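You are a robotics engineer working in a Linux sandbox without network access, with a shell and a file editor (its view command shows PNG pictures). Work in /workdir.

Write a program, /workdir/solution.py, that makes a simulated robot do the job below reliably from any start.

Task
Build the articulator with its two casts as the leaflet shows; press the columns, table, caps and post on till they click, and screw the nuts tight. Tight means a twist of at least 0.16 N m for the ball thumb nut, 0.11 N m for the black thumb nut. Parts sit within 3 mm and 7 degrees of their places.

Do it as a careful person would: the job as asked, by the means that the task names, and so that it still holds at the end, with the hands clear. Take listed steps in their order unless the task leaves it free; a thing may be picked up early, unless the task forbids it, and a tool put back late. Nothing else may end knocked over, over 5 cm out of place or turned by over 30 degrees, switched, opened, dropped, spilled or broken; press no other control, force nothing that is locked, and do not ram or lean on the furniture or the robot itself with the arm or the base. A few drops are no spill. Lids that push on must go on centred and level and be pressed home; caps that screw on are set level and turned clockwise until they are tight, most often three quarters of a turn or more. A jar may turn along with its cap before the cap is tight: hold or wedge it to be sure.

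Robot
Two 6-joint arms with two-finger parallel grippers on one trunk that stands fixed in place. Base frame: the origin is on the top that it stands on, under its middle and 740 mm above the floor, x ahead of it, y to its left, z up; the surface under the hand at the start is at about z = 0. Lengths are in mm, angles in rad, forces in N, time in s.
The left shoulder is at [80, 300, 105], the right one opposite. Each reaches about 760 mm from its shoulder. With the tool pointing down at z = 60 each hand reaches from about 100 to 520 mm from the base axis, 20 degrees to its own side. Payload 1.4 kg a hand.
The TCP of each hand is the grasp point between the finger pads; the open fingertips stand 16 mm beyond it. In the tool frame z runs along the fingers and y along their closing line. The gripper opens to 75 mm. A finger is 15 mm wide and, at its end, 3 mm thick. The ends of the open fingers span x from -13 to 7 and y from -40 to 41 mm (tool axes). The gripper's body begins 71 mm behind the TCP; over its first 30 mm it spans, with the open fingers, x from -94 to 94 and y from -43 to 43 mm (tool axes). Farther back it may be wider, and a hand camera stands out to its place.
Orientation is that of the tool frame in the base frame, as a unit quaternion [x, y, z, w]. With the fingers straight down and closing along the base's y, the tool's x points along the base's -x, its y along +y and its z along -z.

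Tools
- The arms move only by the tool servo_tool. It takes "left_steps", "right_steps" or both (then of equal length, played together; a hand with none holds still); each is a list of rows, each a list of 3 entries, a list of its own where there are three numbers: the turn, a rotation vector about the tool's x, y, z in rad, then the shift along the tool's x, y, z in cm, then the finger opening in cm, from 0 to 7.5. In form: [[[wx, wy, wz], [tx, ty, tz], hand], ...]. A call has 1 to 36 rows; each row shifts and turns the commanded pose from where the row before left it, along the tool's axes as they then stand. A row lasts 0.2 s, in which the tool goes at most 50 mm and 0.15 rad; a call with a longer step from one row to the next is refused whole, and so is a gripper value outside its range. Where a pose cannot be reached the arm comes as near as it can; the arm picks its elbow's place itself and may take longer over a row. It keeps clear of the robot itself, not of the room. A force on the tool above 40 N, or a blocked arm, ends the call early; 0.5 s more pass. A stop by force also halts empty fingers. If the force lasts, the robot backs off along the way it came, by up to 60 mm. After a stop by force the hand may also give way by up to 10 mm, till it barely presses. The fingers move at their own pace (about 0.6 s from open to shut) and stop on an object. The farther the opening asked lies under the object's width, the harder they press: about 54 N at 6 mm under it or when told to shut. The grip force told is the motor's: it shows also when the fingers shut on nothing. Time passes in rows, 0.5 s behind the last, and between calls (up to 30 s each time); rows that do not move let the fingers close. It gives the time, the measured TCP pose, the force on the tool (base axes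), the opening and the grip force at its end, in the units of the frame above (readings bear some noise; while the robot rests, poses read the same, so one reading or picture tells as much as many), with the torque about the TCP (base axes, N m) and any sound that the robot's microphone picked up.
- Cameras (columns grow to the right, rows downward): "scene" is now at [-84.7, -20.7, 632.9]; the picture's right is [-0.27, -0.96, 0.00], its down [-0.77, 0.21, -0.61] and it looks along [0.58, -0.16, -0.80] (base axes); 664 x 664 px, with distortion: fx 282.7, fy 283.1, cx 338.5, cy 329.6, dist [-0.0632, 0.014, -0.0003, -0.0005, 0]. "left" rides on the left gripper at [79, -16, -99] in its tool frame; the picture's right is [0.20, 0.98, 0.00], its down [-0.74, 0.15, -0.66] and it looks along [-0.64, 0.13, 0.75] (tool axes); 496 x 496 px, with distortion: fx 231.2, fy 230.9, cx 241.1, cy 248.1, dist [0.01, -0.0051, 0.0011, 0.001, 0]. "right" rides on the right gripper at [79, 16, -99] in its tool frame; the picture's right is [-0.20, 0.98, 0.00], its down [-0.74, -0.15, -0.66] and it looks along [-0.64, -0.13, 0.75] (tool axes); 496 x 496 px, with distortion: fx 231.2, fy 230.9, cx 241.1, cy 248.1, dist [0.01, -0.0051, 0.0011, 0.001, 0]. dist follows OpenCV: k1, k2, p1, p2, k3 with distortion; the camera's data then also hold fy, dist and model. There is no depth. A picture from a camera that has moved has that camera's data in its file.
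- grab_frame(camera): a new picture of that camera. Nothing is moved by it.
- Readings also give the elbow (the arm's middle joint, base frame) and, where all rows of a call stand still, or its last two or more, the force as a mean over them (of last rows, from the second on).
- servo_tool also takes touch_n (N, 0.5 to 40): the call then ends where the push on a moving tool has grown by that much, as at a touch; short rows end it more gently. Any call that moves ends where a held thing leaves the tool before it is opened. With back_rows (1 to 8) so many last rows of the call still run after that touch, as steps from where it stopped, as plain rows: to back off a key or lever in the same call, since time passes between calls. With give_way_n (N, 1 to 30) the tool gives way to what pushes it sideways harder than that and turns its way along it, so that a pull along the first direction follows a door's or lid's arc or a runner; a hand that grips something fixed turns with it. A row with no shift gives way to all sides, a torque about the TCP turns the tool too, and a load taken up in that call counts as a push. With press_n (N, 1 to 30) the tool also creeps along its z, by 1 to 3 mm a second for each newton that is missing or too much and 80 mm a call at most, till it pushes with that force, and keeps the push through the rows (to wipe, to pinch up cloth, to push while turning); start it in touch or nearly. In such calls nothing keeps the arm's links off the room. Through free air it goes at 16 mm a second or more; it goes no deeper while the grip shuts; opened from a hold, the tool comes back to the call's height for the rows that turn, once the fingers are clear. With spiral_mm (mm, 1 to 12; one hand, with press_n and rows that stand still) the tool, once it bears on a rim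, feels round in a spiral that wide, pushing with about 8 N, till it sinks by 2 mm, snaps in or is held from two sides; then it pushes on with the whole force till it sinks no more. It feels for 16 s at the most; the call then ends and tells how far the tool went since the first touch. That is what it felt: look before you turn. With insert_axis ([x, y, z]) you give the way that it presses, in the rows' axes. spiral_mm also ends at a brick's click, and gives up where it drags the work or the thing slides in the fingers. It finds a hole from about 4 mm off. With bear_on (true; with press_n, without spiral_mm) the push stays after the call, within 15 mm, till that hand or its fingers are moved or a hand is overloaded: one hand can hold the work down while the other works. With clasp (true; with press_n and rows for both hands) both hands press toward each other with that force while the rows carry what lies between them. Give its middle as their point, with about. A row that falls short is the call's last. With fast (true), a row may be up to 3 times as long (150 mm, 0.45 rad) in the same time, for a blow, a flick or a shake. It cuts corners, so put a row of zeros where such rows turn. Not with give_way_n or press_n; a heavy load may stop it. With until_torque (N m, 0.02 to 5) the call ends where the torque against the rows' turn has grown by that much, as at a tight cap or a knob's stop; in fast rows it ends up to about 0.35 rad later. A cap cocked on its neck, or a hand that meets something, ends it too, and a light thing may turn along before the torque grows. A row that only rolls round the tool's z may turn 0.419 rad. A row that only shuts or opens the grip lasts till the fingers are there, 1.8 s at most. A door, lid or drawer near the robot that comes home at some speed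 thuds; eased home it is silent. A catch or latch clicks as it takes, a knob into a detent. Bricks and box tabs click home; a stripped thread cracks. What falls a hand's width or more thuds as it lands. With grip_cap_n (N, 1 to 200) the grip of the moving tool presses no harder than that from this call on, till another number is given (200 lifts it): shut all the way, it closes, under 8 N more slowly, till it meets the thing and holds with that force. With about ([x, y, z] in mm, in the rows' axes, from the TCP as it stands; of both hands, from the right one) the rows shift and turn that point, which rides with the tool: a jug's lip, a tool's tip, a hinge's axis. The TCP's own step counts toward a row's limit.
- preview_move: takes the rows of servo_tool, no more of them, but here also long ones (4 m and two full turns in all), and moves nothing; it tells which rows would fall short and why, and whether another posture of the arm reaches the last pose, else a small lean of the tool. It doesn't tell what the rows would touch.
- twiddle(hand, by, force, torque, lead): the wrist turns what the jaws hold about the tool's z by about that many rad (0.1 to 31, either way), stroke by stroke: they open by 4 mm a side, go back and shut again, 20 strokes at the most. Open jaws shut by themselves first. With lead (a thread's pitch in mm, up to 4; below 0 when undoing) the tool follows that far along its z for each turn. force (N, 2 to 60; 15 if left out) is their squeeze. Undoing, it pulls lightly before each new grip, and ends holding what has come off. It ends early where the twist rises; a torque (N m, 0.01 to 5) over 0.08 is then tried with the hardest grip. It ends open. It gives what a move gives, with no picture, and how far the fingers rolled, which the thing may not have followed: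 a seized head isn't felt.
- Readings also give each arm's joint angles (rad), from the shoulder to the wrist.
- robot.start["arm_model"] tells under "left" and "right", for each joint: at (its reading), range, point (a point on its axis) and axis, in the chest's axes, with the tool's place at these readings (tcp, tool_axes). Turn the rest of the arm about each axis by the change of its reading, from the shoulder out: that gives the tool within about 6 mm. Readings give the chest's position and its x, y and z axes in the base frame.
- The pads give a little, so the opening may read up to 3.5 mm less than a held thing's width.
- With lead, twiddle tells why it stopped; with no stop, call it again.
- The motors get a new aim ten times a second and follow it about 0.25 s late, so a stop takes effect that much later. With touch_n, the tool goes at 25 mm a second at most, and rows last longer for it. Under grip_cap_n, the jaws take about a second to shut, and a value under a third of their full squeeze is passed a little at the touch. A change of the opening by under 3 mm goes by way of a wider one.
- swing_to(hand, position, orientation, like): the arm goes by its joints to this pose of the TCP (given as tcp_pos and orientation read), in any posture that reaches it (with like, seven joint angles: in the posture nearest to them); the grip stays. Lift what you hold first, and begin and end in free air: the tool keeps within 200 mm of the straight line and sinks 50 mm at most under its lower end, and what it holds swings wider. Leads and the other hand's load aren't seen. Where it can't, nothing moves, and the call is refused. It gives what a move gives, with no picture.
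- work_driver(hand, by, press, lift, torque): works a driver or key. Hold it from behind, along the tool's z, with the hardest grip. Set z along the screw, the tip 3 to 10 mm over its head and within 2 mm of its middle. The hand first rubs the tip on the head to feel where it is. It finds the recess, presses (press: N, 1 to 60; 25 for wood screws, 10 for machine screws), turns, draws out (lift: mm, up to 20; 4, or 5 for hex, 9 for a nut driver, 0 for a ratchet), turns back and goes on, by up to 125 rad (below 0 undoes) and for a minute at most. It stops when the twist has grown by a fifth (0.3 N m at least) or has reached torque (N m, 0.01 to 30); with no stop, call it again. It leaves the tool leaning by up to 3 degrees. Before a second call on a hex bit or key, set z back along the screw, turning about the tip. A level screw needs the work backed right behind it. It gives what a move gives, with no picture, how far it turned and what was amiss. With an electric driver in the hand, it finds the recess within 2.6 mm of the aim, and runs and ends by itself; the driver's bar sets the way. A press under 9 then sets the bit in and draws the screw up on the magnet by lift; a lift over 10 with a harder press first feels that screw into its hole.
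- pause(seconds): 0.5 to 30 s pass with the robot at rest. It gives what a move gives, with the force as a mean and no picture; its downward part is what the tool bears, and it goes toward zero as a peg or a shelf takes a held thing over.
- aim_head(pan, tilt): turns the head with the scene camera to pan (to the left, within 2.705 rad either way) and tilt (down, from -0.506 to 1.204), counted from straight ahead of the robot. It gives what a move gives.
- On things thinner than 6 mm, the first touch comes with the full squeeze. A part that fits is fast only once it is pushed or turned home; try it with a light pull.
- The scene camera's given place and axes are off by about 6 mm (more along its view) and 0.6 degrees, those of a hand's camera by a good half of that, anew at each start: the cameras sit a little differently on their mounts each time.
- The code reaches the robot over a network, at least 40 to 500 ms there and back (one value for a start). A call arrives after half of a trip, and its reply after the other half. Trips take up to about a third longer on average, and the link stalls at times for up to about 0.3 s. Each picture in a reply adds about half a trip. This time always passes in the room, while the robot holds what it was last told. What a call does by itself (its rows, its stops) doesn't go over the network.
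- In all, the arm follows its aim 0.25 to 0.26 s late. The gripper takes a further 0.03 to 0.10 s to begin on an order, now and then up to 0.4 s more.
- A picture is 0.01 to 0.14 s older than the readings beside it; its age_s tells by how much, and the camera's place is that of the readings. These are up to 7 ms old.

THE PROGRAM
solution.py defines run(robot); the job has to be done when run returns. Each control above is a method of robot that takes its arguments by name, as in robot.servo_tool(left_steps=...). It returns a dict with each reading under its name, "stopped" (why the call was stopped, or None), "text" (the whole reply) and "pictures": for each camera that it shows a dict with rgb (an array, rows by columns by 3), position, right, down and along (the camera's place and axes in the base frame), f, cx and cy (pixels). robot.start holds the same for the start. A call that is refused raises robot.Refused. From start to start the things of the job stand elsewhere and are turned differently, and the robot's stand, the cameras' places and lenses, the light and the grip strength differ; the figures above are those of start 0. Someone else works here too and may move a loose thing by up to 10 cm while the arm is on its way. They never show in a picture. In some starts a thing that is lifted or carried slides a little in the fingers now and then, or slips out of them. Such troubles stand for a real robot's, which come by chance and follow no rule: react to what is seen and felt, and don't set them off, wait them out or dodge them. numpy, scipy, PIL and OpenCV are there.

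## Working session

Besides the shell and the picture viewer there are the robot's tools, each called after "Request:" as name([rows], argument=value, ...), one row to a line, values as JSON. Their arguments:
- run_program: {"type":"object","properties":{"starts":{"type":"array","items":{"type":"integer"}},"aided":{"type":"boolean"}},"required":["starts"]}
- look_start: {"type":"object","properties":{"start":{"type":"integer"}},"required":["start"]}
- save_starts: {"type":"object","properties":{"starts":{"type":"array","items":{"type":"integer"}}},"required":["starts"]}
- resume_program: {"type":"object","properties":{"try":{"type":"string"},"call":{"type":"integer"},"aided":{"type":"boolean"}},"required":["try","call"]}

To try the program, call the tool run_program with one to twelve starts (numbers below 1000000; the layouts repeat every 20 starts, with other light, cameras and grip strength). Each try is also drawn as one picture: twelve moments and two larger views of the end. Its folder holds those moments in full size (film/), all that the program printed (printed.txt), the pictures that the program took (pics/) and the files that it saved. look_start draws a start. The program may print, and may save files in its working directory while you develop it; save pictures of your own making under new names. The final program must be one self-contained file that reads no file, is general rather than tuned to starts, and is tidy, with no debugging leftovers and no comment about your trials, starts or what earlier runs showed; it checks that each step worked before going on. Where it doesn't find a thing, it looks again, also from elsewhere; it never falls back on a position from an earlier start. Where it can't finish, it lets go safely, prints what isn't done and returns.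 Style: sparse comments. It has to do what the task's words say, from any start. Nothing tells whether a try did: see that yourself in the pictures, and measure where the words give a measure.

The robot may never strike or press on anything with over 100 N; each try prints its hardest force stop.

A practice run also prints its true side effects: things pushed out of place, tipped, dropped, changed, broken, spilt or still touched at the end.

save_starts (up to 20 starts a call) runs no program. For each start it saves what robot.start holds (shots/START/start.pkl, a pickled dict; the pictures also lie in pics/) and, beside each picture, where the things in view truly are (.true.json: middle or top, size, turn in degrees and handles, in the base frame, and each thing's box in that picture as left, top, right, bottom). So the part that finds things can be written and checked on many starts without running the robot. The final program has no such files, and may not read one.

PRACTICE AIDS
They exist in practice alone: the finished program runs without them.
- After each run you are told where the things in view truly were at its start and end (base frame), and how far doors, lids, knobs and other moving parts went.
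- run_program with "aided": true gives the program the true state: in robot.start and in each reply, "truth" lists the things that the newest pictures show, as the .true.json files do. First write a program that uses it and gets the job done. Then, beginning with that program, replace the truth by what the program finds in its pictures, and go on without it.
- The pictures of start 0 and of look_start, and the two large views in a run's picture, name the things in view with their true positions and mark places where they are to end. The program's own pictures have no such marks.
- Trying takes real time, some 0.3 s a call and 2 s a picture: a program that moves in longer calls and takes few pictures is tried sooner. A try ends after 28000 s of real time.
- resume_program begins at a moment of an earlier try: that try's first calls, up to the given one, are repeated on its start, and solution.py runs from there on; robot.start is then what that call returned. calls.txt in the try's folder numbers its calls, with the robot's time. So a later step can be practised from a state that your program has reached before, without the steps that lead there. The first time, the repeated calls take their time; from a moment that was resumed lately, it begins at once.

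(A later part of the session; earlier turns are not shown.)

```bash
cd /workdir; cat src/d_parts.py src/e_world.py
```

```text
# ---------------------------------------------------------------- the kit and the hands

PLATE = mirrored([(27.4, 22), (17.95, 31.9), (-7.95, 27.9), (-23.35, 14.95), (-27.35, 0)])
ARCH = mirrored([(21.8, 24.5), (-7.5, 13.7), (-12, 10.4), (-14.8, 6.2), (-16, 2)])
SIDES = (1, -1)


def ridge(shape, half_width, z0, z1, colour, rims):
    """Adds a band that follows the dental arch."""
    way = unit(np.diff(ARCH, axis=0))
    normal = np.c_[way[:, 1], -way[:, 0]]
    mitre = (normal[1:] + normal[:-1]) / (1 + (normal[1:] * normal[:-1]).sum(1))[:, None]
    out = np.r_[normal[:1], mitre, normal[-1:]] * half_width
    line = {(side, z): np.c_[ARCH + side * out, np.full(len(ARCH), z)] for side in SIDES for z in (z0, z1)}
    for i in range(len(way)):
        shape.hull(np.concatenate([points[i:i + 2] for points in line.values()]), colour)
    for (side, z), points in line.items() if rims else ():
        shape.edges(points[:-1], points[1:], side * np.c_[normal, np.zeros(len(way))], UP * np.sign(z - (z0 + z1) / 2), True)
    return shape


def base_shape():
    shape = Shape().prism(rounded(-21.3, 21.3, -74.8, 74.8, 8.6), 0, 17.4, 'white')
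    shape.prism(mirrored([(-21.3, 45.7), (-79.7, 35.9), (-135.1, 20)]), 0, 17.4, 'white')
    for side, colour in zip(SIDES, ('red', 'blue')):
        shape.rod(14.5, 17, 17.5, colour, 0, 55 * side, rims=()).hole(14.5, [17.5], 0, 55 * side)
        shape.peg(4, 17.4, 31, 0, 55 * side)
    return shape.peg(3.6, 17.4, 25, -42).peg(2.6, 17.4, 25, -76).peg(3, 17.4, 26, -118)


def column_shape(colour):
    return Shape().rod(9.35, 0, 66.7, colour).peg(3, 66.7, 86)


def bar_shape():
    shape = Shape().prism(rounded(-10.9, 10.9, -67.9, 67.9, 6), 0, 10, 'steel')
    for y in (-55, -28, 28, 55):
        shape.hole(3.6, [10], 0, y)
    return shape


def ball_nut_shape():
    ball = [(5 * np.cos(a), 27.5 + 5 * np.sin(a)) for a in np.linspace(-1, 1.45, 9)]
    shape = Shape().rod(11.65, 0, 12.7, 'brass').lathe([(5.4, 12.7), (2.9, 16)], 'steel', rims=(0,))
    return shape.rod(2.8, 16, 23.3, 'steel', rims=()).lathe(ball, 'steel', rims=())


def green_shape():
    shape = Shape().prism(PLATE, 0, 8.7, 'green').hole(4.2, [0, 8.7], 18).hole(3.2, [0, 8.7], -16)
    return shape.peg(3.1, 8.7, 15.8, 8, 16, 'green').peg(3.1, 8.7, 15.8, 8, -16, 'green')


def lower_shape():
    shape = Shape().prism(PLATE, 0, 14.4, 'white').prism(PLATE, 14.4, 27.2, 'sand', rims=(1,))
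    return ridge(shape.hole(3.5, [0], 8, 16).hole(3.5, [0], 8, -16), 4.5, 27.2, 40, 'sand', False)


def upper_shape():
    shape = Shape().prism(PLATE, 12.7, 25.1, 'sky').prism(PLATE, 25.1, 39.6, 'white', rims=(1,))
    shape.peg(3.1, 39.6, 47, 8, 16, 'white').peg(3.1, 39.6, 47, 8, -16, 'white')
    return ridge(shape, 4.5, 0, 12.7, 'sky', False)


def orange_shape():
    shape = Shape().prism(PLATE, 0, 8.7, 'orange').hole(3.5, [0, 8.7], 8, 16).hole(3.5, [0, 8.7], 8, -16)
    return shape.peg(3, 8.7, 16.7, 19).peg(2.5, 8.7, 27, -5.6, nose=1)


def frame_shape():
    shape = Shape().prism(mirrored([(13, 67.9), (-13, 67.9)]), 0, 10, 'steel')
    shape.prism(mirrored([(-13, 22), (-129.9, 11.9)]), 0, 10, 'steel')
    shape.rows = [rows[(abs(rows[:, 0] + 13) > .01) | (abs(rows[:, 1]) > 21.99)] for rows in shape.rows]
    for side in SIDES:
        shape.prism(rounded(-12.5, 12.5, 55 * side - 12.5, 55 * side + 12.5, 1.5), 10, 16.5, 'black')
        shape.peg(3, 16.5, 24.5, 0, 55 * side).hole(3.1, [0, 10], 0, 28 * side)
    return shape.peg(3, 10, 18).hole(4, [0, 10], -41).hole(4, [0, 10], -66).hole(4.6, [0, 10], -118)


def lock_pin_shape():
    return Shape().rod(6.9, 41, 57, 'yellow').lathe([(1.2, 0), (2.4, 3), (2.4, 41)], 'steel', rims=())


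def incisal_pin_shape():
    shape = Shape().lathe([(1.5, 0), (3.9, 6), (3.9, 104)], 'steel', rims=())
    return shape.rod(6.9, 104, 122, 'steel').peg(3, 122, 130)


def knob_shape(radius, height, colour, chamfer=.05):
    return Shape().lathe([(radius, 0), (radius, height - chamfer), (radius - chamfer, height)], colour, rims=(0, 2)).hole(3.3, [0])


# A grip is its middle (x, y), the heights that the pads may cover, the closing direction (None: any) and the width.
Grip = namedtuple('Grip', 'x y low high way width')
# A part sits at seat on another, meets it depth mm earlier, and looks the same in so many turns (0: round).
Part = namedtuple('Part', 'shape on seat depth joint turns grips')


def round_part(shape, on, seat, depth, joint, low, high, width):
    return Part(shape.done(), on, seat, depth, joint, 0, [Grip(0, 0, low, high, None, width)])


def plate_part(shape, on, seat, depth, low, high):
    return Part(shape.done(), on, seat, depth, 'rest', 1, [
        Grip(2, 3.7, low, high, .84, 61.2), Grip(2, -3.7, low, high, -.84, 61.2),
        Grip(0, 0, low, high, 0, 55), Grip(16.5, 0, low, high, np.pi / 2, 63.8)])


PARTS = {
    'red column': round_part(column_shape('red'), 'base', (0, 55, 18.3), 13, 'click', 40, 66, 18.8),
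    'blue column': round_part(column_shape('blue'), 'base', (0, -55, 18.3), 13, 'click', 40, 66, 18.8),
    'cross bar': Part(bar_shape().done(), 'base', (0, 0, 85.8), 18.3, 'rest', 2, [Grip(0, 0, 1.8, 10, 0, 22)]),
    'left ball nut': round_part(ball_nut_shape(), 'red column', (0, 0, 77.7), 8.3, 'screw', 4, 12.5, 23.3),
    'right ball nut': round_part(ball_nut_shape(), 'blue column', (0, 0, 77.7), 8.3, 'screw', 4, 12.5, 23.3),
    'green plate': plate_part(green_shape(), 'base', (-60, 0, 18), 7.5, 1.8, 8.7),
    'incisal table': round_part(knob_shape(15.9, 11.8, 'black', 1), 'base', (-118, 0, 18), 8.5, 'click', 3.5, 11, 32),
    'lower cast': plate_part(lower_shape(), 'green plate', (0, 0, 8.8), 7.2, 17, 27),
    'wax bite': Part(ridge(Shape(), 7.85, 0, 11, 'pink', True).done(), 'lower cast', (-1.5, 0, 36), 4, 'rest', 1,
                     [Grip(8, 19.4 * side, 2, 11, 1.924 * side, 15.8) for side in SIDES]),
    'upper cast': plate_part(upper_shape(), 'lower cast', (0, 0, 43), 4, 22, 39),
    'orange plate': plate_part(orange_shape(), 'upper cast', (0, 0, 39.7), 7.4, 1.8, 8.7),
    'upper frame': Part(frame_shape().done(), 'base', (0, 0, 118), 18, 'rest', 1, [Grip(-36, 0, 2, 10, np.pi / 2, 41)]),
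    'black nut': round_part(knob_shape(14.6, 13.7, 'black', .75), 'orange plate', (-5.8, 0, 18.7), 8.3, 'screw', 4, 13, 29.3),
    'post': round_part(knob_shape(7.47, 32.9, 'white'), 'upper frame', (0, 0, 10), 8, 'click', 14, 32, 15),
    'left teal cap': round_part(knob_shape(11.05, 11.9, 'teal', .65), 'upper frame', (0, 55, 16.5), 8, 'click', 3.5, 11, 22.3),
    'right teal cap': round_part(knob_shape(11.05, 11.9, 'teal', .65), 'upper frame', (0, -55, 16.5), 8, 'click', 3.5, 11, 22.3),
    'incisal pin': round_part(incisal_pin_shape(), 'upper frame', (-118, 0, -88.4), 98.4, 'pin', 105, 122, 13.8),
    'left lock pin': round_part(lock_pin_shape(), 'upper frame', (0, 28, -31), 41, 'pin', 44, 57, 13.8),
    'right lock pin': round_part(lock_pin_shape(), 'upper frame', (0, -28, -31), 41, 'pin', 44, 57, 13.8),
    'red cap': round_part(knob_shape(8.87, 11.9, 'red'), 'incisal pin', (0, 0, 122), 8, 'click', 3.5, 11, 17.8),
}
BOARD = Shape(5).prism(rounded(-149.6, 149.6, -349.6, 349.6, 12), -8, 0, 'board').done()
SHAPES = {'board': BOARD, 'base': base_shape().done(), 'rack': Shape().prism(rounded(-12, 12, -55, 55, 3.3), 0, 34, 'wood').done(),
          **{name: part.shape for name, part in PARTS.items()}}
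TURNS = {'board': 2, 'base': 1, 'rack': 2, **{name: part.turns for name, part in PARTS.items()}}
PINS = [name for name, part in PARTS.items() if part.joint == 'pin']
PLAIN = ['incisal table', 'black nut', 'post', 'left teal cap', 'right teal cap', 'red cap']
RACK_HOLES = (-40, 0, 40)
THREAD = 6.6
TIGHT = {'left ball nut': .16, 'right ball nut': .16, 'black nut': .11}
COVERS = {'left ball nut': 'cross bar', 'lower cast': 'green plate', 'wax bite': 'lower cast', 'upper cast': 'wax bite',
          'orange plate': 'upper cast', 'upper frame': 'orange plate', 'black nut': 'upper frame', 'red cap': 'incisal pin'}


@lru_cache(None)
def rests(name):
    """The poses in which a thing can lie on level ground, upright first."""
    ups, found = SHAPES[name].footings, [] if name in PINS else [UP]
    if TURNS[name] == 0:
        ups = np.c_[np.hypot(ups[:, 0], ups[:, 1]), 0 * ups[:, 0], ups[:, 2]]
    for up in ups[np.argsort(-ups[:, 2])]:
        if all(up @ other < .99 for other in found) and (up[2] > -.9 or name != 'cross bar'):
            found.append(up)
    return [SHAPES[name].lying(toward(up, UP)) for up in found]


FINGER = ((16.3, -4.7, 2.6), (2.9, -17, 4.9), (-11.6, -27, 7.4), (-49.4, -54, 23.3), (-60, -64, 26))


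@lru_cache(None)
def hand_shape(hand, gap):
    """The gripper with its camera in the tool frame; the edges are the fingers' outlines."""
    shape, eye = Shape(), np.array([79., -16. if hand == 'left' else 16., -99.])
    for side in SIDES:
        slices = [box(back, 6.2, side * gap / 2, side * (gap / 2 + thick), z, z) for z, back, thick in FINGER]
        for near, far, pad in zip(slices, slices[1:], (0, 1.5, 2.5, 4)):
            shape.hull(np.r_[near, far], pad=pad)
        outline = np.array([(-26, 0, -10.1), (-17, 0, 2.9), (-4.7, 0, 16.3), (5, 0, 16.3), (6, 2.6, 16.3),
                            (6.35, 7.4, -11.65), (6.2, 23.3, -49.4)]) * (1, side, 1) + (0, side * gap / 2, 0)
        i = np.array([0, 1, 3, 4, 5])
        shape.edges(outline[i], outline[i + 1], unit(eye), unit(eye), True)
    shape.hull(box(-88, 7, -gap / 2 - 26, gap / 2 + 26, -72, -59), pad=4).hull(box(-94, 8, -43, 43, -101, -59), pad=4)
    shape.hull(box(-80, -6, -37, 37, -215, -101), pad=8)
    shape.hull(np.r_[box(-17, 17, -18, 18, -22, 14) + eye, box(-6, -6, -12, 12, -150, -110)], pad=8)
    return shape.done()


# ---------------------------------------------------------------- the filter

def spread(shift, lift, tip, twist):
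    """Standard deviations of a pose step: sideways, up, tipping and about the upright."""
    return np.array([shift, shift, lift, tip, tip, twist], float)


class Node:
    """A pose in the frame of a parent, with six error states from index on."""

    def __init__(self, name, index, shape=None):
        self.name, self.shape, self.states = name, shape, slice(index, index + 6)
        self.parent, self.local, self.known = None, np.eye(4), False


class World:
    """Where the things, hands and cameras truly are, with one covariance over all of it."""
    PLAY = np.array([.002, .002, .0025, .003, .003, .003])

    def __init__(self, start, shapes):
        names = list(shapes) + ['scene'] + [hand + end for hand in HANDS for end in (' camera', ' foot')]
        self.nodes = {name: Node(name, 6 * i, shapes.get(name)) for i, name in enumerate(names)}
        self.errors = {hand: slice(6 * len(names) + 18 * i, 6 * len(names) + 18 * i + 18) for i, hand in enumerate(HANDS)}
        self.size = 6 * len(names) + 36
        self.cover = np.zeros((self.size, self.size))
        self.chains = {hand: Chain(start['arm_model'][hand], np.array(start['chest position'])) for hand in HANDS}
        self.joint_errors = {hand: np.zeros((3, 6)) for hand in HANDS}
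        self.q, self.read, self.gap, self.mounts, self.located = {}, {}, {}, {}, {}
        self.sense(start)
        for hand in HANDS:
            self.joint_errors[hand][1, 3] = .005
            self.loosen(hand + ' foot', (8, 4, 3, .008, .014, 0), self.chains[hand].point[1])
            sigma = np.r_[.012, .018, .02, .038, .03, .04, 0, .0007, .0015, .006, .005, 0, self.PLAY]
            self.cover[self.errors[hand], self.errors[hand]] = np.diag(sigma ** 2)
            self.mounts[hand] = inv(self.read[hand]) @ Picture(start['pictures'][hand]).told
            self.put(hand + ' camera', hand, self.mounts[hand], (3.2, 2.2, 3.4, .005, .005, .005))

    def sense(self, reply):
        for hand in HANDS:
            self.q.setdefault(hand, np.array(reply[hand + '_joint angles'])[Chain.JOINTS])
            T = pose(reply[hand + '_tcp_pos'], Rotation.from_quat(reply[hand + '_orientation']).as_matrix())
            self.follow(hand, T, np.array(reply[hand + '_joint angles'])[Chain.JOINTS])
            self.gap[hand] = reply[hand + '_finger_gap']

    def follow(self, hand, T, q):
        """Takes in a read pose. What the joints err beyond offset and sag fades as they travel."""
        exact = self.chains[hand].solve(T, q)
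        q = exact if exact is not None and abs(exact - q).max() < .1 else q
        travel = abs(q - self.q[hand])
        keep = np.exp(-travel / .4 - travel.max() / .6 - .05 * (travel.max() > .002))
        play = np.arange(self.errors[hand].stop - 6, self.errors[hand].stop)
        self.joint_errors[hand] = self.joint_errors[hand] * [np.ones(6), np.ones(6), keep]
        self.cover[play] *= keep[:, None]
        self.cover[:, play] *= keep
        self.cover[play, play] += self.PLAY ** 2 * (1 - keep ** 2)
        self.read[hand], self.q[hand], self.located = T, q, {}

    def joints(self, hand, T, near=None):
        """The joint readings at which the hand truly has the pose T; None out of reach."""
        q = self.chains[hand].solve(inv(self.nodes[hand + ' foot'].local) @ T, near)
        return None if q is None else q - self.slack(hand, q - self.joint_errors[hand][0])

    def tool(self, hand, q):
        """The true pose of the hand at the joint readings q, and its joints' places."""
        foot = self.nodes[hand + ' foot'].local
        T, _, joints = self.chains[hand].forward(q + self.slack(hand, q))
        return foot @ T, carry(foot, joints)

    def slack(self, hand, q):
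        """How far the joints truly stand from the readings q."""
        offset, sag, play = self.joint_errors[hand]
        return offset + sag * self.chains[hand].weight(q) + play * np.exp(-abs(q - self.q[hand]).max() / .4)

    def at(self, name):
        return self.locate(name)[0]

    def locate(self, name):
        """The pose in the base frame and its Jacobian over the states."""
        if name not in self.located:
            self.located[name] = self.work_out(name)
        return self.located[name]

    def work_out(self, name):
        J = np.zeros((6, self.size))
        if name is None:
            return np.eye(4), J
        if name in HANDS:
            q, chain = self.q[name], self.chains[name]
            T, Jq, _ = chain.forward(q + self.slack(name, q))
            foot, J = self.locate(name + ' foot')
            J = lever(foot[:3, :3] @ T[:3, 3]) @ J
            J[:, self.errors[name]] = turned(foot) @ np.c_[Jq, Jq * chain.weight(q), Jq]
            return foot @ T, J
        node = self.nodes[name]
        parent, J = self.locate(node.parent)
        T = parent @ node.local
        J = lever(T[:3, 3] - parent[:3, 3]) @ J
        J[:, node.states] = turned(parent)
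        return T, J

    def relative(self, name, parent):
        (T, J), (P, Jp) = self.locate(name), self.locate(parent)
        return inv(P) @ T, turned(P).T @ (J - lever(T[:3, 3] - P[:3, 3]) @ Jp)

    def doubt(self, name, parent):
        J = self.relative(name, parent)[1]
        return np.sqrt(np.maximum(((J @ self.cover) * J).sum(1), 0))

    def put(self, name, parent, local, sigma):
        node = self.nodes[name]
        node.parent, node.local, node.known, self.located = parent, local, True, {}
        self.cover[node.states] = self.cover[:, node.states] = 0
        self.loosen(name, sigma)

    def forget(self, name):
        """Marks a thing as missing; it keeps its last place as a hint."""
        self.attach(name, 'board')
        self.nodes[name].known = False

    def loosen(self, name, sigma, about=(0, 0, 0), axes=np.eye(3)):
        node = self.nodes[name]
        A = lever(-node.local[:3, :3] @ np.asarray(about, float)) @ turned(axes)
        self.cover[node.states, node.states] += A @ np.diag(np.square(sigma)) @ A.T

    def loosen_alone(self, name, sigma):
        """Loosens a thing without what lies on it."""
        children = [n for n, node in self.nodes.items() if node.parent == name]
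        for child in children:
            self.attach(child, None)
        self.loosen(name, sigma)
        for child in children:
            self.attach(child, name)

    def attach(self, name, parent):
        node = self.nodes[name]
        node.local, J = self.relative(name, parent)
        node.parent, self.located = parent, {}
        self.cover[node.states] = J @ self.cover
        self.cover[:, node.states] = self.cover @ J.T

    def expect(self, name, parent, local, sigma):
        """Takes in that name lies about there in the parent's frame."""
        now, J = self.relative(name, parent)
        gain = self.cover @ J.T @ np.linalg.inv(J @ self.cover @ J.T + np.diag(np.square(sigma)))
        self.apply(gain @ between(now, local))
        self.cover = self.cover - gain @ J @ self.cover

    def apply(self, step):
        self.located = {}
        for node in self.nodes.values():
            node.local = nudge(node.local, step[node.states])
        for hand in HANDS:
            self.joint_errors[hand] = self.joint_errors[hand] + step[self.errors[hand]].reshape(3, 6)

    def save(self):
        return [(n.parent, n.local, n.known) for n in self.nodes.values()], dict(self.joint_errors), self.cover.copy()

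    def restore(self, saved):
        for node, state in zip(self.nodes.values(), saved[0]):
            node.parent, node.local, node.known = state
        self.joint_errors, self.cover, self.located = dict(saved[1]), saved[2].copy(), {}

    def things(self):
        return [name for name, node in self.nodes.items() if node.shape and self.known(name)]

    def known(self, name):
        return name not in self.nodes or (self.nodes[name].known and self.known(self.nodes[name].parent))

    def root(self, name):
        """The loose thing that name is a part of, or lies on."""
        parent = self.nodes[name].parent if name in self.nodes else None
        return self.root(parent) if parent in SHAPES and parent != 'board' else name

    def family(self, name):
        return [name] + [kin for n, node in self.nodes.items() if node.parent == name and node.known and node.shape for kin in self.family(n)]

    def shape(self, name):
        return hand_shape(name, round(self.gap[name])) if name in HANDS else self.nodes[name].shape

    def rods(self, hand, q=None):
        """The arm's links, each as two ends and a radius."""
        p = self.tool(hand, self.q[hand] if q is None else q)[1]
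        return [(p[0] - 60 * UP, p[1], 50), (p[1], p[2], 45), (p[2], p[3], 45), (p[3], p[5], 42)]

    def limbs(self, hand):
        shape, ball = Shape(8), unit(np.r_[box(-1, 1, -1, 1, -1, 1), np.eye(3), -np.eye(3)])
        for a, b, radius in self.rods(hand):
            shape.hull(np.r_[a + (radius + 12) * ball, b + (radius + 12) * ball])
        return shape.done()
```

```bash
cd /workdir; cat src/f_view.py src/g_hunt.py
```

```text
# ---------------------------------------------------------------- fitting pictures

Edges = namedtuple('Edges', 'pixel normal length move outward')
Match = namedtuple('Match', 'edge length tint share')


def weighted(matches):
    matches = list(matches)
    return sum(m.edge * m.length for m in matches) / max(sum(m.length for m in matches), 1)


def matched(match):
    return match is not None and match.edge > (.62 if match.tint > .3 else .8)


def telling(match):
    """Whether enough of a thing should show to say that it is not there."""
    return match is not None and match.share > .45 and match.length > 45


class View:
    """Fits the things to one picture and so corrects the world."""

    def __init__(self, world, camera, data):
        self.world, self.picture, self.hand = world, Picture(data), camera if camera in HANDS else None
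        self.camera, self.matches = camera + ' camera' if self.hand else camera, {}
        if self.hand:
            world.follow(camera, self.picture.told @ inv(world.mounts[camera]), world.q[camera])
        elif not world.known(camera):
            world.put(camera, None, self.picture.told, (4, 4, 4, .006, .006, .006))
        self.arms = [(world.limbs(hand), np.eye(4), 5) for hand in HANDS if hand != camera]
        self.balance()

    def balance(self):
        """Sets the picture's colours right by the board."""
        if self.world.known('board'):
            points = carry(self.world.at('board'), BOARD.skin[0][BOARD.skin[1][:, 2] > .9][::4])
            points = points[self.clear(points)]
            if len(points) > 12:
                self.picture.balance(BOARD_COLOUR / np.median(self.picture.sample(self.pixels(points)), axis=0))

    def pixels(self, points):
        return self.picture.project(carry(inv(self.world.at(self.camera)), points))

    def clear(self, points, without=None):
        """Which of the points the camera sees."""
        world, C = self.world, self.world.at(self.camera)
        local = carry(inv(C), points)
        seen = (local[:, 2] > 25) & (np.hypot(local[:, 0], local[:, 1]) < 1.75 * local[:, 2])
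        seen &= self.picture.inside(self.picture.project(local))
        blockers = [(world.shape(n), world.at(n), -.25) for n in world.things() if n not in ('board', without)]
        blockers += [(world.shape(h), world.at(h), 1.2 if h == self.hand else 8) for h in HANDS if h != without]
        for shape, T, margin in blockers + self.arms:
            i, back = np.flatnonzero(seen), inv(T)
            if len(i):
                seen[i] = ~shape.hides(carry(back, C[:3, 3]), carry(back, points[i]), margin)
        return seen

    def visible(self, names):
        """For each thing the edge samples and skin samples that should show, and their share of all."""
        world, eye, samples, points = self.world, self.world.at(self.camera)[:3, 3], [], [np.empty((0, 3))]
        for name in names:
            T, shape = world.at(name), world.shape(name)
            near = carry(inv(T), eye)
            skin = np.flatnonzero((unit(near - shape.skin[0]) * shape.skin[1]).sum(1) > .35)
            samples += [shape.showing(near), skin[:0] if name in HANDS + ('board',) else skin[::len(skin) // 120 + 1]]
            points += [carry(T, shape.point[samples[-2]]), carry(T, shape.skin[0][samples[-1]])]
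        seen = self.clear(np.concatenate(points), self.hand if self.hand in names else None)
        seen = np.split(seen, np.cumsum([len(i) for i in samples]))
        return {name: (samples[2 * k][seen[2 * k]], samples[2 * k + 1][seen[2 * k + 1]], seen[2 * k].mean())
                for k, name in enumerate(names) if seen[2 * k].sum() >= 12}

    def motion(self, T, local):
        """Pixels of a thing's points, and how they move with a step of its pose T (camera axes)."""
        points = carry(T, local)
        pixel = self.picture.project(points)
        slope = (self.picture.project(points[:, None] + .1 * np.eye(3)) - pixel[:, None]).transpose(0, 2, 1) * 10
        return pixel, np.concatenate([slope, cross((points - T[:3, 3])[:, None], slope)], 2)

    def edges(self, shape, T, index):
        pixel, move = self.motion(T, shape.point[index])
        along, outward = (np.einsum('nij,nj->ni', move[:, :, :3], v @ T[:3, :3].T)
                          for v in (shape.step[index], unit(shape.n1[index] + shape.n2[index])))
        normal = unit(along[:, ::-1] * (1, -1))
        return Edges(pixel, normal, np.minimum(np.linalg.norm(along, axis=1), 4), move, (outward * normal).sum(1))

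    def search(self, shown, cover, chance):
        """A beam search along the directions in which the things' place in the picture is least sure.
        Returns the step of the states and what stays of their covariance, or None where they are sure."""
        world, lines, skins = self.world, [], []
        values, vectors = np.linalg.eigh(cover)
        root = vectors * np.sqrt(np.maximum(values, 0))
        for name, (index, skin, _) in shown.items():
            (T, J), shape = world.relative(name, self.camera), world.shape(name)
            edges, (spots, shift) = self.edges(shape, T, index), self.motion(T, shape.skin[0][skin])
            lines.append((edges.pixel, edges.normal, edges.length, edges.move @ (J @ root)))
            skins.append((spots, shape.skin[2][skin], shift @ (J @ root)))
        lines, skins = ([np.concatenate(c) for c in zip(*rows)] for rows in (lines, skins))
        pixel, normal, length, move = (c[np.random.default_rng(0).permutation(len(c))[:300]] for c in lines)
        spots, colours, shift = (c[np.random.default_rng(0).permutation(len(c))[:120]] for c in skins)
        across = np.einsum('ni,nik->nk', normal, move) * np.sqrt(length / length.sum())[:, None]
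        sizes, ways = (part[:7] for part in np.linalg.svd(across, full_matrices=False)[1:])
        if sizes[0] < .9:
            return None
        move, shift = ((m @ ways.T).reshape(-1, len(ways)).T.astype(np.float32) for m in (move, shift))
        best, width = np.zeros((1, len(ways))), np.full(len(ways), 1.1)
        for blur, keep in ((6, 200), (6, 200), (3, 150), (3, 100), (1.5, 40), (1.5, 10), (1.5, 1)):
            if sizes[0] > 1.2 * blur or blur < 2:
                count = int(np.clip(np.prod(np.maximum(3 * sizes / blur, 1)) * 6, 300, 3500))
                trials = np.r_[best, best[chance.integers(len(best), size=count)] + chance.normal(size=(count, len(ways))) * width]
                score = self.picture.edge_score(pixel + (trials @ move).reshape(len(trials), -1, 2), normal, length, blur)
                score += .4 * self.picture.tint_score(spots + (trials @ shift).reshape(len(trials), -1, 2), colours)
                best = trials[np.argsort(.003 * (trials ** 2).sum(1) - score)[:keep]]
                width = np.minimum(.45 * blur / np.maximum(sizes, 1e-6), .5)
        left = np.minimum((.1 * sizes[0] + .5) / np.maximum(sizes, 1e-6), 1)
        taken = root @ (ways * np.sqrt(1 - left ** 2)[:, None]).T
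        return root @ (best[0] @ ways), cover - taken @ taken.T

    def measure(self, name, shown, reach):
        """What a thing's edges tell of its pose in the camera's frame: information and pull."""
        (T, J), shape, (index, skin, share) = self.world.relative(name, self.camera), self.world.shape(name), shown
        edges = self.edges(shape, T, index)
        offset, strength, contrast = self.picture.find_edges(edges.pixel, edges.normal, reach)
        offset = offset + .2 * np.tanh(2 * contrast)
        A = np.c_[np.einsum('ni,nij->nj', edges.normal, edges.move), np.tanh(2 * contrast), edges.outward]
        weight = edges.length * 1.2 * strength ** 2 / (strength ** 2 + 100) / (1 + (offset / (reach / 3.5)) ** 2) ** 2
        H, pull = A.T @ (A * weight[:, None]), A.T @ (weight * offset)
        biases = H[:6, 6:] @ np.linalg.inv(H[6:, 6:] + np.diag([1 / .15 ** 2, 1 / .12 ** 2]))
        H, pull = H[:6, :6] - biases @ H[6:, :6], pull[:6] - biases @ pull[6:]
        grain = .25 * norm(carry(T, shape.middle)) / self.picture.focal[0]
        flaws = np.linalg.inv(np.eye(6) + H * np.square(np.r_[[grain] * 3, [.001 + .5 * grain / shape.radius] * 3]))
        length = edges.length.sum() + 1e-6
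        tint = self.picture.tint_score(self.picture.project(carry(T, shape.skin[0][skin])), shape.skin[2][skin])
        match = Match(edges.length @ ((abs(offset) < 1) & (strength > 3)) / length, length, tint if len(skin) else 1., share)
        return J, flaws @ H, flaws @ pull, match

    def fit(self, names, boldness=1.5, seed=0):
        """Updates the world with these things' edges, and returns how well each matched."""
        world, total, chance = self.world, np.zeros(self.world.size), np.random.default_rng(seed)
        rough, shown = world.cover * boldness, self.visible(names)
        for _ in range(2):
            found = self.search(shown, rough, chance) if shown else None
            if found is None:
                break
            step, rough = found
            world.apply(step)
            total += step
            shown = self.visible(names)
        if not shown:
            return {}
        for reach in (3.5, 3, 2.3, 2):
            found = {name: self.measure(name, samples, reach) for name, samples in shown.items()}
            J = np.concatenate([f[0] for f in found.values()])
            HJ = np.concatenate([f[1] @ f[0] for f in found.values()])
            pull = np.concatenate([f[2] for f in found.values()])
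            reachable = world.cover @ J.T
            gain = np.linalg.solve((np.eye(len(J)) + HJ @ reachable).T, reachable.T).T
            step = gain @ (pull + HJ @ total) - total
            world.apply(step)
            total += step
        cover = world.cover - gain @ HJ @ world.cover
        world.cover = (cover + cover.T) / 2
        return {name: f[3] for name, f in found.items()}

    def quality(self, matches):
        """How well the picture matched, leaving out one loose thing that may have been moved."""
        roots = {name: self.world.root(name) for name in matches}
        rests = [[m for name, m in matches.items() if roots[name] != root] for root in set(roots.values()) - {'board'}]
        return max([weighted(matches.values())] + [weighted(rest) - .08 for rest in rests if sum(m.length for m in rest) > 400])

    def best_fit(self, names, good=.78, least=.6, tries=(1.5, 3, 8)):
        """Fits more boldly till the match is good. A poor match leaves the world as it was."""
        before, best = self.world.save(), None
        for seed, boldness in enumerate(tries):
            self.world.restore(before)
            matches = self.fit(names, boldness, seed)
            if best is None or self.quality(matches) > best[0] + .02:
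                best = self.quality(matches), matches, self.world.save()
            if best[0] >= good or not matches:
                break
        self.world.restore(best[2] if best[0] >= least else before)
        return best[1]

    def find_board(self):
        """Finds the place where a rectangle of the board's size covers most of its colour."""
        cell, best = 6, (0, None)
        grid = np.stack(np.meshgrid(np.arange(40, 660, cell), np.arange(-620, 620, cell), -BOARD.low[2], indexing='ij'), -1)[:, :, 0]
        points = grid.reshape(-1, 3)
        evidence = (self.picture.tint('board')[self.picture.cells(self.pixels(points))] - .25) * self.clear(points)
        offsets = np.stack(np.meshgrid(*[np.arange(-64, 65) * cell] * 2, 0, indexing='ij'), -1)[:, :, 0]
        for yaw in np.arange(-np.pi / 2, np.pi / 2, .025):
            inside = (abs(carry(flat(yaw=-yaw), offsets))[..., :2] < BOARD.high[:2]).all(-1).astype(float)
            score = cv2.filter2D(evidence.reshape(grid.shape[:2]), -1, inside, borderType=cv2.BORDER_CONSTANT) / inside.sum()
            if score.max() > best[0]:
                best = score.max(), flat(*points[score.argmax()], yaw)
        if best[0] > .08:
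            self.world.put('board', None, best[1], spread(50, .5, .002, .2))
            self.world.expect('board', self.camera, self.world.relative('board', self.camera)[0], (3, 3, 3, .01, .01, .01))
            self.balance()
        return best[0] > .08


# ---------------------------------------------------------------- finding missing things

GREYS = ('white', 'steel', 'black')
BACK = BOARD.high[0] + 45
WAYS = np.array([rot(UP * 2.4 * k) @ (np.sqrt(1 - z * z), 0, z) for k, z in enumerate(np.linspace(-.99, .99, 96))])
Finding = namedtuple('Finding', 'merit name match world')


def draw(weights, count):
    """So many indices, spread evenly over the weights."""
    return np.searchsorted(np.cumsum(weights), (np.arange(count) + .5) / count * weights.sum())


def ground(points):
    """The height of the board or of the table at these places in the board's frame."""
    return BOARD.low[2] * (abs(points[..., :2]) > BOARD.high[:2]).any(-1)


@lru_cache(None)
def aspect(shape, way):
    """What shows of a shape from one of WAYS: 48 short edges and 32 skin points about its middle, their colours, its size."""
    eye = shape.middle + 220 * WAYS[way]
    edge = shape.showing(eye)
    length = np.linalg.norm(cross(shape.step[edge], WAYS[way]), axis=1) * ~shape.hides(eye, shape.point[edge])
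    facing = np.maximum(shape.skin[1] @ WAYS[way], 0) * ~shape.hides(eye, shape.skin[0])
    edge, skin = edge[draw(length, 48)], draw(facing, 32)
    points = np.r_[shape.point[edge], shape.point[edge] + unit(shape.step[edge]), shape.skin[0][skin]] - shape.middle
    return points.astype(np.float32), np.searchsorted(shape.colours, shape.skin[2][skin]), facing.sum()


class Hunt:
    """Looks all over one picture for a thing, in what the known things leave unexplained. Works in the board's frame."""
    CELL = 4

    def __init__(self, view, name, chance):
        world, picture, self.shape = view.world, view.picture, SHAPES[name]
        self.view, self.world, self.name, self.chance = view, world, name, chance
        self.camera = world.relative(view.camera, 'board')[0]
        self.eye, cells = self.camera[:3, 3], np.arange(self.CELL / 2, picture.size, self.CELL)
        rays = cv2.undistortPoints((np.array(list(product(cells, cells)))[:, None, ::-1] - picture.centre) / picture.focal, np.eye(3), picture.dist)
        rays = np.insert(rays[:, 0], 2, 1, axis=1) @ self.camera[:3, :3].T
        self.rays = rays / np.maximum(-rays[:, 2:], .05)
        floor = self.eye + self.rays * self.eye[2]
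        self.tops, bare = ground(floor), np.ones(len(floor))
        explained = np.where(self.spread_out(self.tops < 0), picture.tint('white'), picture.tint('board'))
        for other in world.things()[1:] + list(HANDS):
            shape, T = world.shape(other), world.relative(other, 'board')[0]
            covered = shape.hides(carry(inv(T), self.eye), carry(inv(T), floor), 1.5)
            bare[covered] = np.minimum(bare[covered], .25 * (other not in HANDS))
            where = np.flatnonzero(self.spread_out(covered))
            for colour in () if other in HANDS else shape.colours:
                explained[where] = np.maximum(explained[where], picture.tint(colour)[where])
            self.tops[covered] = np.maximum(self.tops[covered], np.median(carry(T, shape.skin[0][shape.skin[1][:, 2] > .5])[:, 2]))
        tints, bare = np.array([picture.tint(colour) for colour in self.shape.colours]), self.spread_out(bare)
        self.evidence = (tints * (1 - explained) * (bare > 0) - (1 - tints) * bare).astype(np.float32)

    def spread_out(self, coarse):
        size = self.view.picture.size
        return cv2.resize(coarse.reshape(size // self.CELL, -1).astype(np.float32), (size, size), interpolation=cv2.INTER_NEAREST).ravel()

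    def aspects(self, R, middle):
        ways, which = np.unique((((self.eye - middle)[:, None] @ R)[:, 0] @ WAYS.T).argmax(1), return_inverse=True)
        return [np.array(column)[which] for column in zip(*[aspect(self.shape, way) for way in ways])]

    def appraise(self, R, middle, blur):
        """A quick score for many poses, given as axes and middles."""
        picture, back = self.view.picture, inv(self.camera)
        points, colours, size = self.aspects(R, middle)
        pixels = picture.project(points @ (back[:3, :3] @ R).transpose(0, 2, 1).astype(np.float32) + carry(back, middle)[:, None].astype(np.float32))
        edge = picture.edge_score(pixels[:, :48], (pixels[:, 48:96] - pixels[:, :48])[..., ::-1] * (1, -1), np.ones(48), blur)
        tint = self.evidence[colours, picture.cells(pixels[:, 96:])].mean(1)
        return (edge + .6 * tint) * size ** .15 * picture.inside(pixels, 0).mean(1)

    def scatter(self, count, poses, free):
        """Random poses that cover a pixel of the thing's main colour."""
        shape, chance, size = self.shape, self.chance, self.view.picture.size
        main = self.evidence[np.searchsorted(shape.colours, shape.colour)].reshape(size, size)
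        weight = np.maximum(cv2.resize(main, (size // self.CELL,) * 2, interpolation=cv2.INTER_AREA).ravel() + .15, 0) ** 3
        floor = self.eye + self.rays * (self.eye[2] - self.tops[:, None])
        hint = self.world.nodes[self.name]
        if hint.parent:
            weight *= .05 + np.exp(-np.square(floor - carry(hint.local, shape.middle))[:, :2].sum(1) / 130 ** 2)
        ahead = floor[:, 0] * np.sign(self.world.at('board')[0, 0])
        i = draw(weight * (ahead < BACK + 30) * (abs(floor[:, :2]) < BOARD.high[:2] + 150).all(1) + 1e-9, count)
        R = Rotation.from_rotvec(chance.uniform(0, 2 * np.pi, (count, 1)) * UP).as_matrix() @ np.array(poses)[chance.integers(len(poses), size=count), :3, :3]
        R = Rotation.from_rotvec(chance.normal(size=(count, 3)) * chance.choice((.1, .3, .8), (count, 1)) * free).as_matrix() @ R
        points, colours, _ = self.aspects(R, floor[i])
        pick = ((np.array(shape.colours)[colours] == shape.colour) + chance.random(colours.shape)).argmax(1)
        arm = (R @ points[np.arange(count), 96 + pick, :, None])[..., 0]
        lift = np.where(free & (chance.random(count) < .6), self.tops[i], ground(floor[i]))
        height = lift + arm[:, 2] - (R[:, 2] @ (shape.outermost - shape.middle).T).min(1)
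        return R, self.eye + self.rays[i] * (self.eye[2] - height[:, None]) - arm

    def guesses(self, poses, free):
        """The likeliest poses, found by many climbers. Unless free, they keep lying on the ground."""
        shape, chance, effort = self.shape, self.chance, 1 + 3 * free + (len(poses) > 1)
        starts = [self.scatter(4000, poses, free) for _ in range(effort)]
        R, middle, score = (np.concatenate(c) for c in zip(*[(*start, self.appraise(*start, 6)) for start in starts]))
        sigma = np.r_[5, 5, .05 * free, np.array([free, free, 1]) * min(7 / shape.radius, .3)]

        def best(count, cell):
            order = np.argsort(-score)
            axes = R[order][:, :, 2:] if TURNS[self.name] == 0 else abs(R[order]) if TURNS[self.name] == 2 else R[order]
            return order[np.sort(thinned(np.c_[middle[order], shape.radius * axes.reshape(len(R), -1)], cell))[:count]]

        for blur, count, reach in [(6, 60, 1), (6, 40, .7), (3, 25, .45), (3, 12, .3), (1.5, 6, .15)]:
            for _ in range(1 + free):
                keep, tries = best(count * effort, 12), 900 // count
                step = (chance.normal(size=(len(keep), tries, 6)) * sigma * reach * (np.arange(tries) > 0)[:, None]).reshape(-1, 6)
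                R, middle = np.repeat(R[keep], tries, axis=0), np.repeat(middle[keep], tries, axis=0)
                R, middle = Rotation.from_rotvec(step[:, 3:]).as_matrix() @ R, middle + step[:, :3] * (1, 1, 0) + step[:, 2:3] * (middle - self.eye)
                score = self.appraise(R, middle, blur)
                keep = score.reshape(-1, tries).argmax(1) + np.arange(len(keep)) * tries
                R, middle, score = R[keep], middle[keep], score[keep]
        return [pose(middle[k] - R[k] @ shape.middle, R[k]) for k in best(2 + effort, 20) if score[k] > .7 * score.max()]
```

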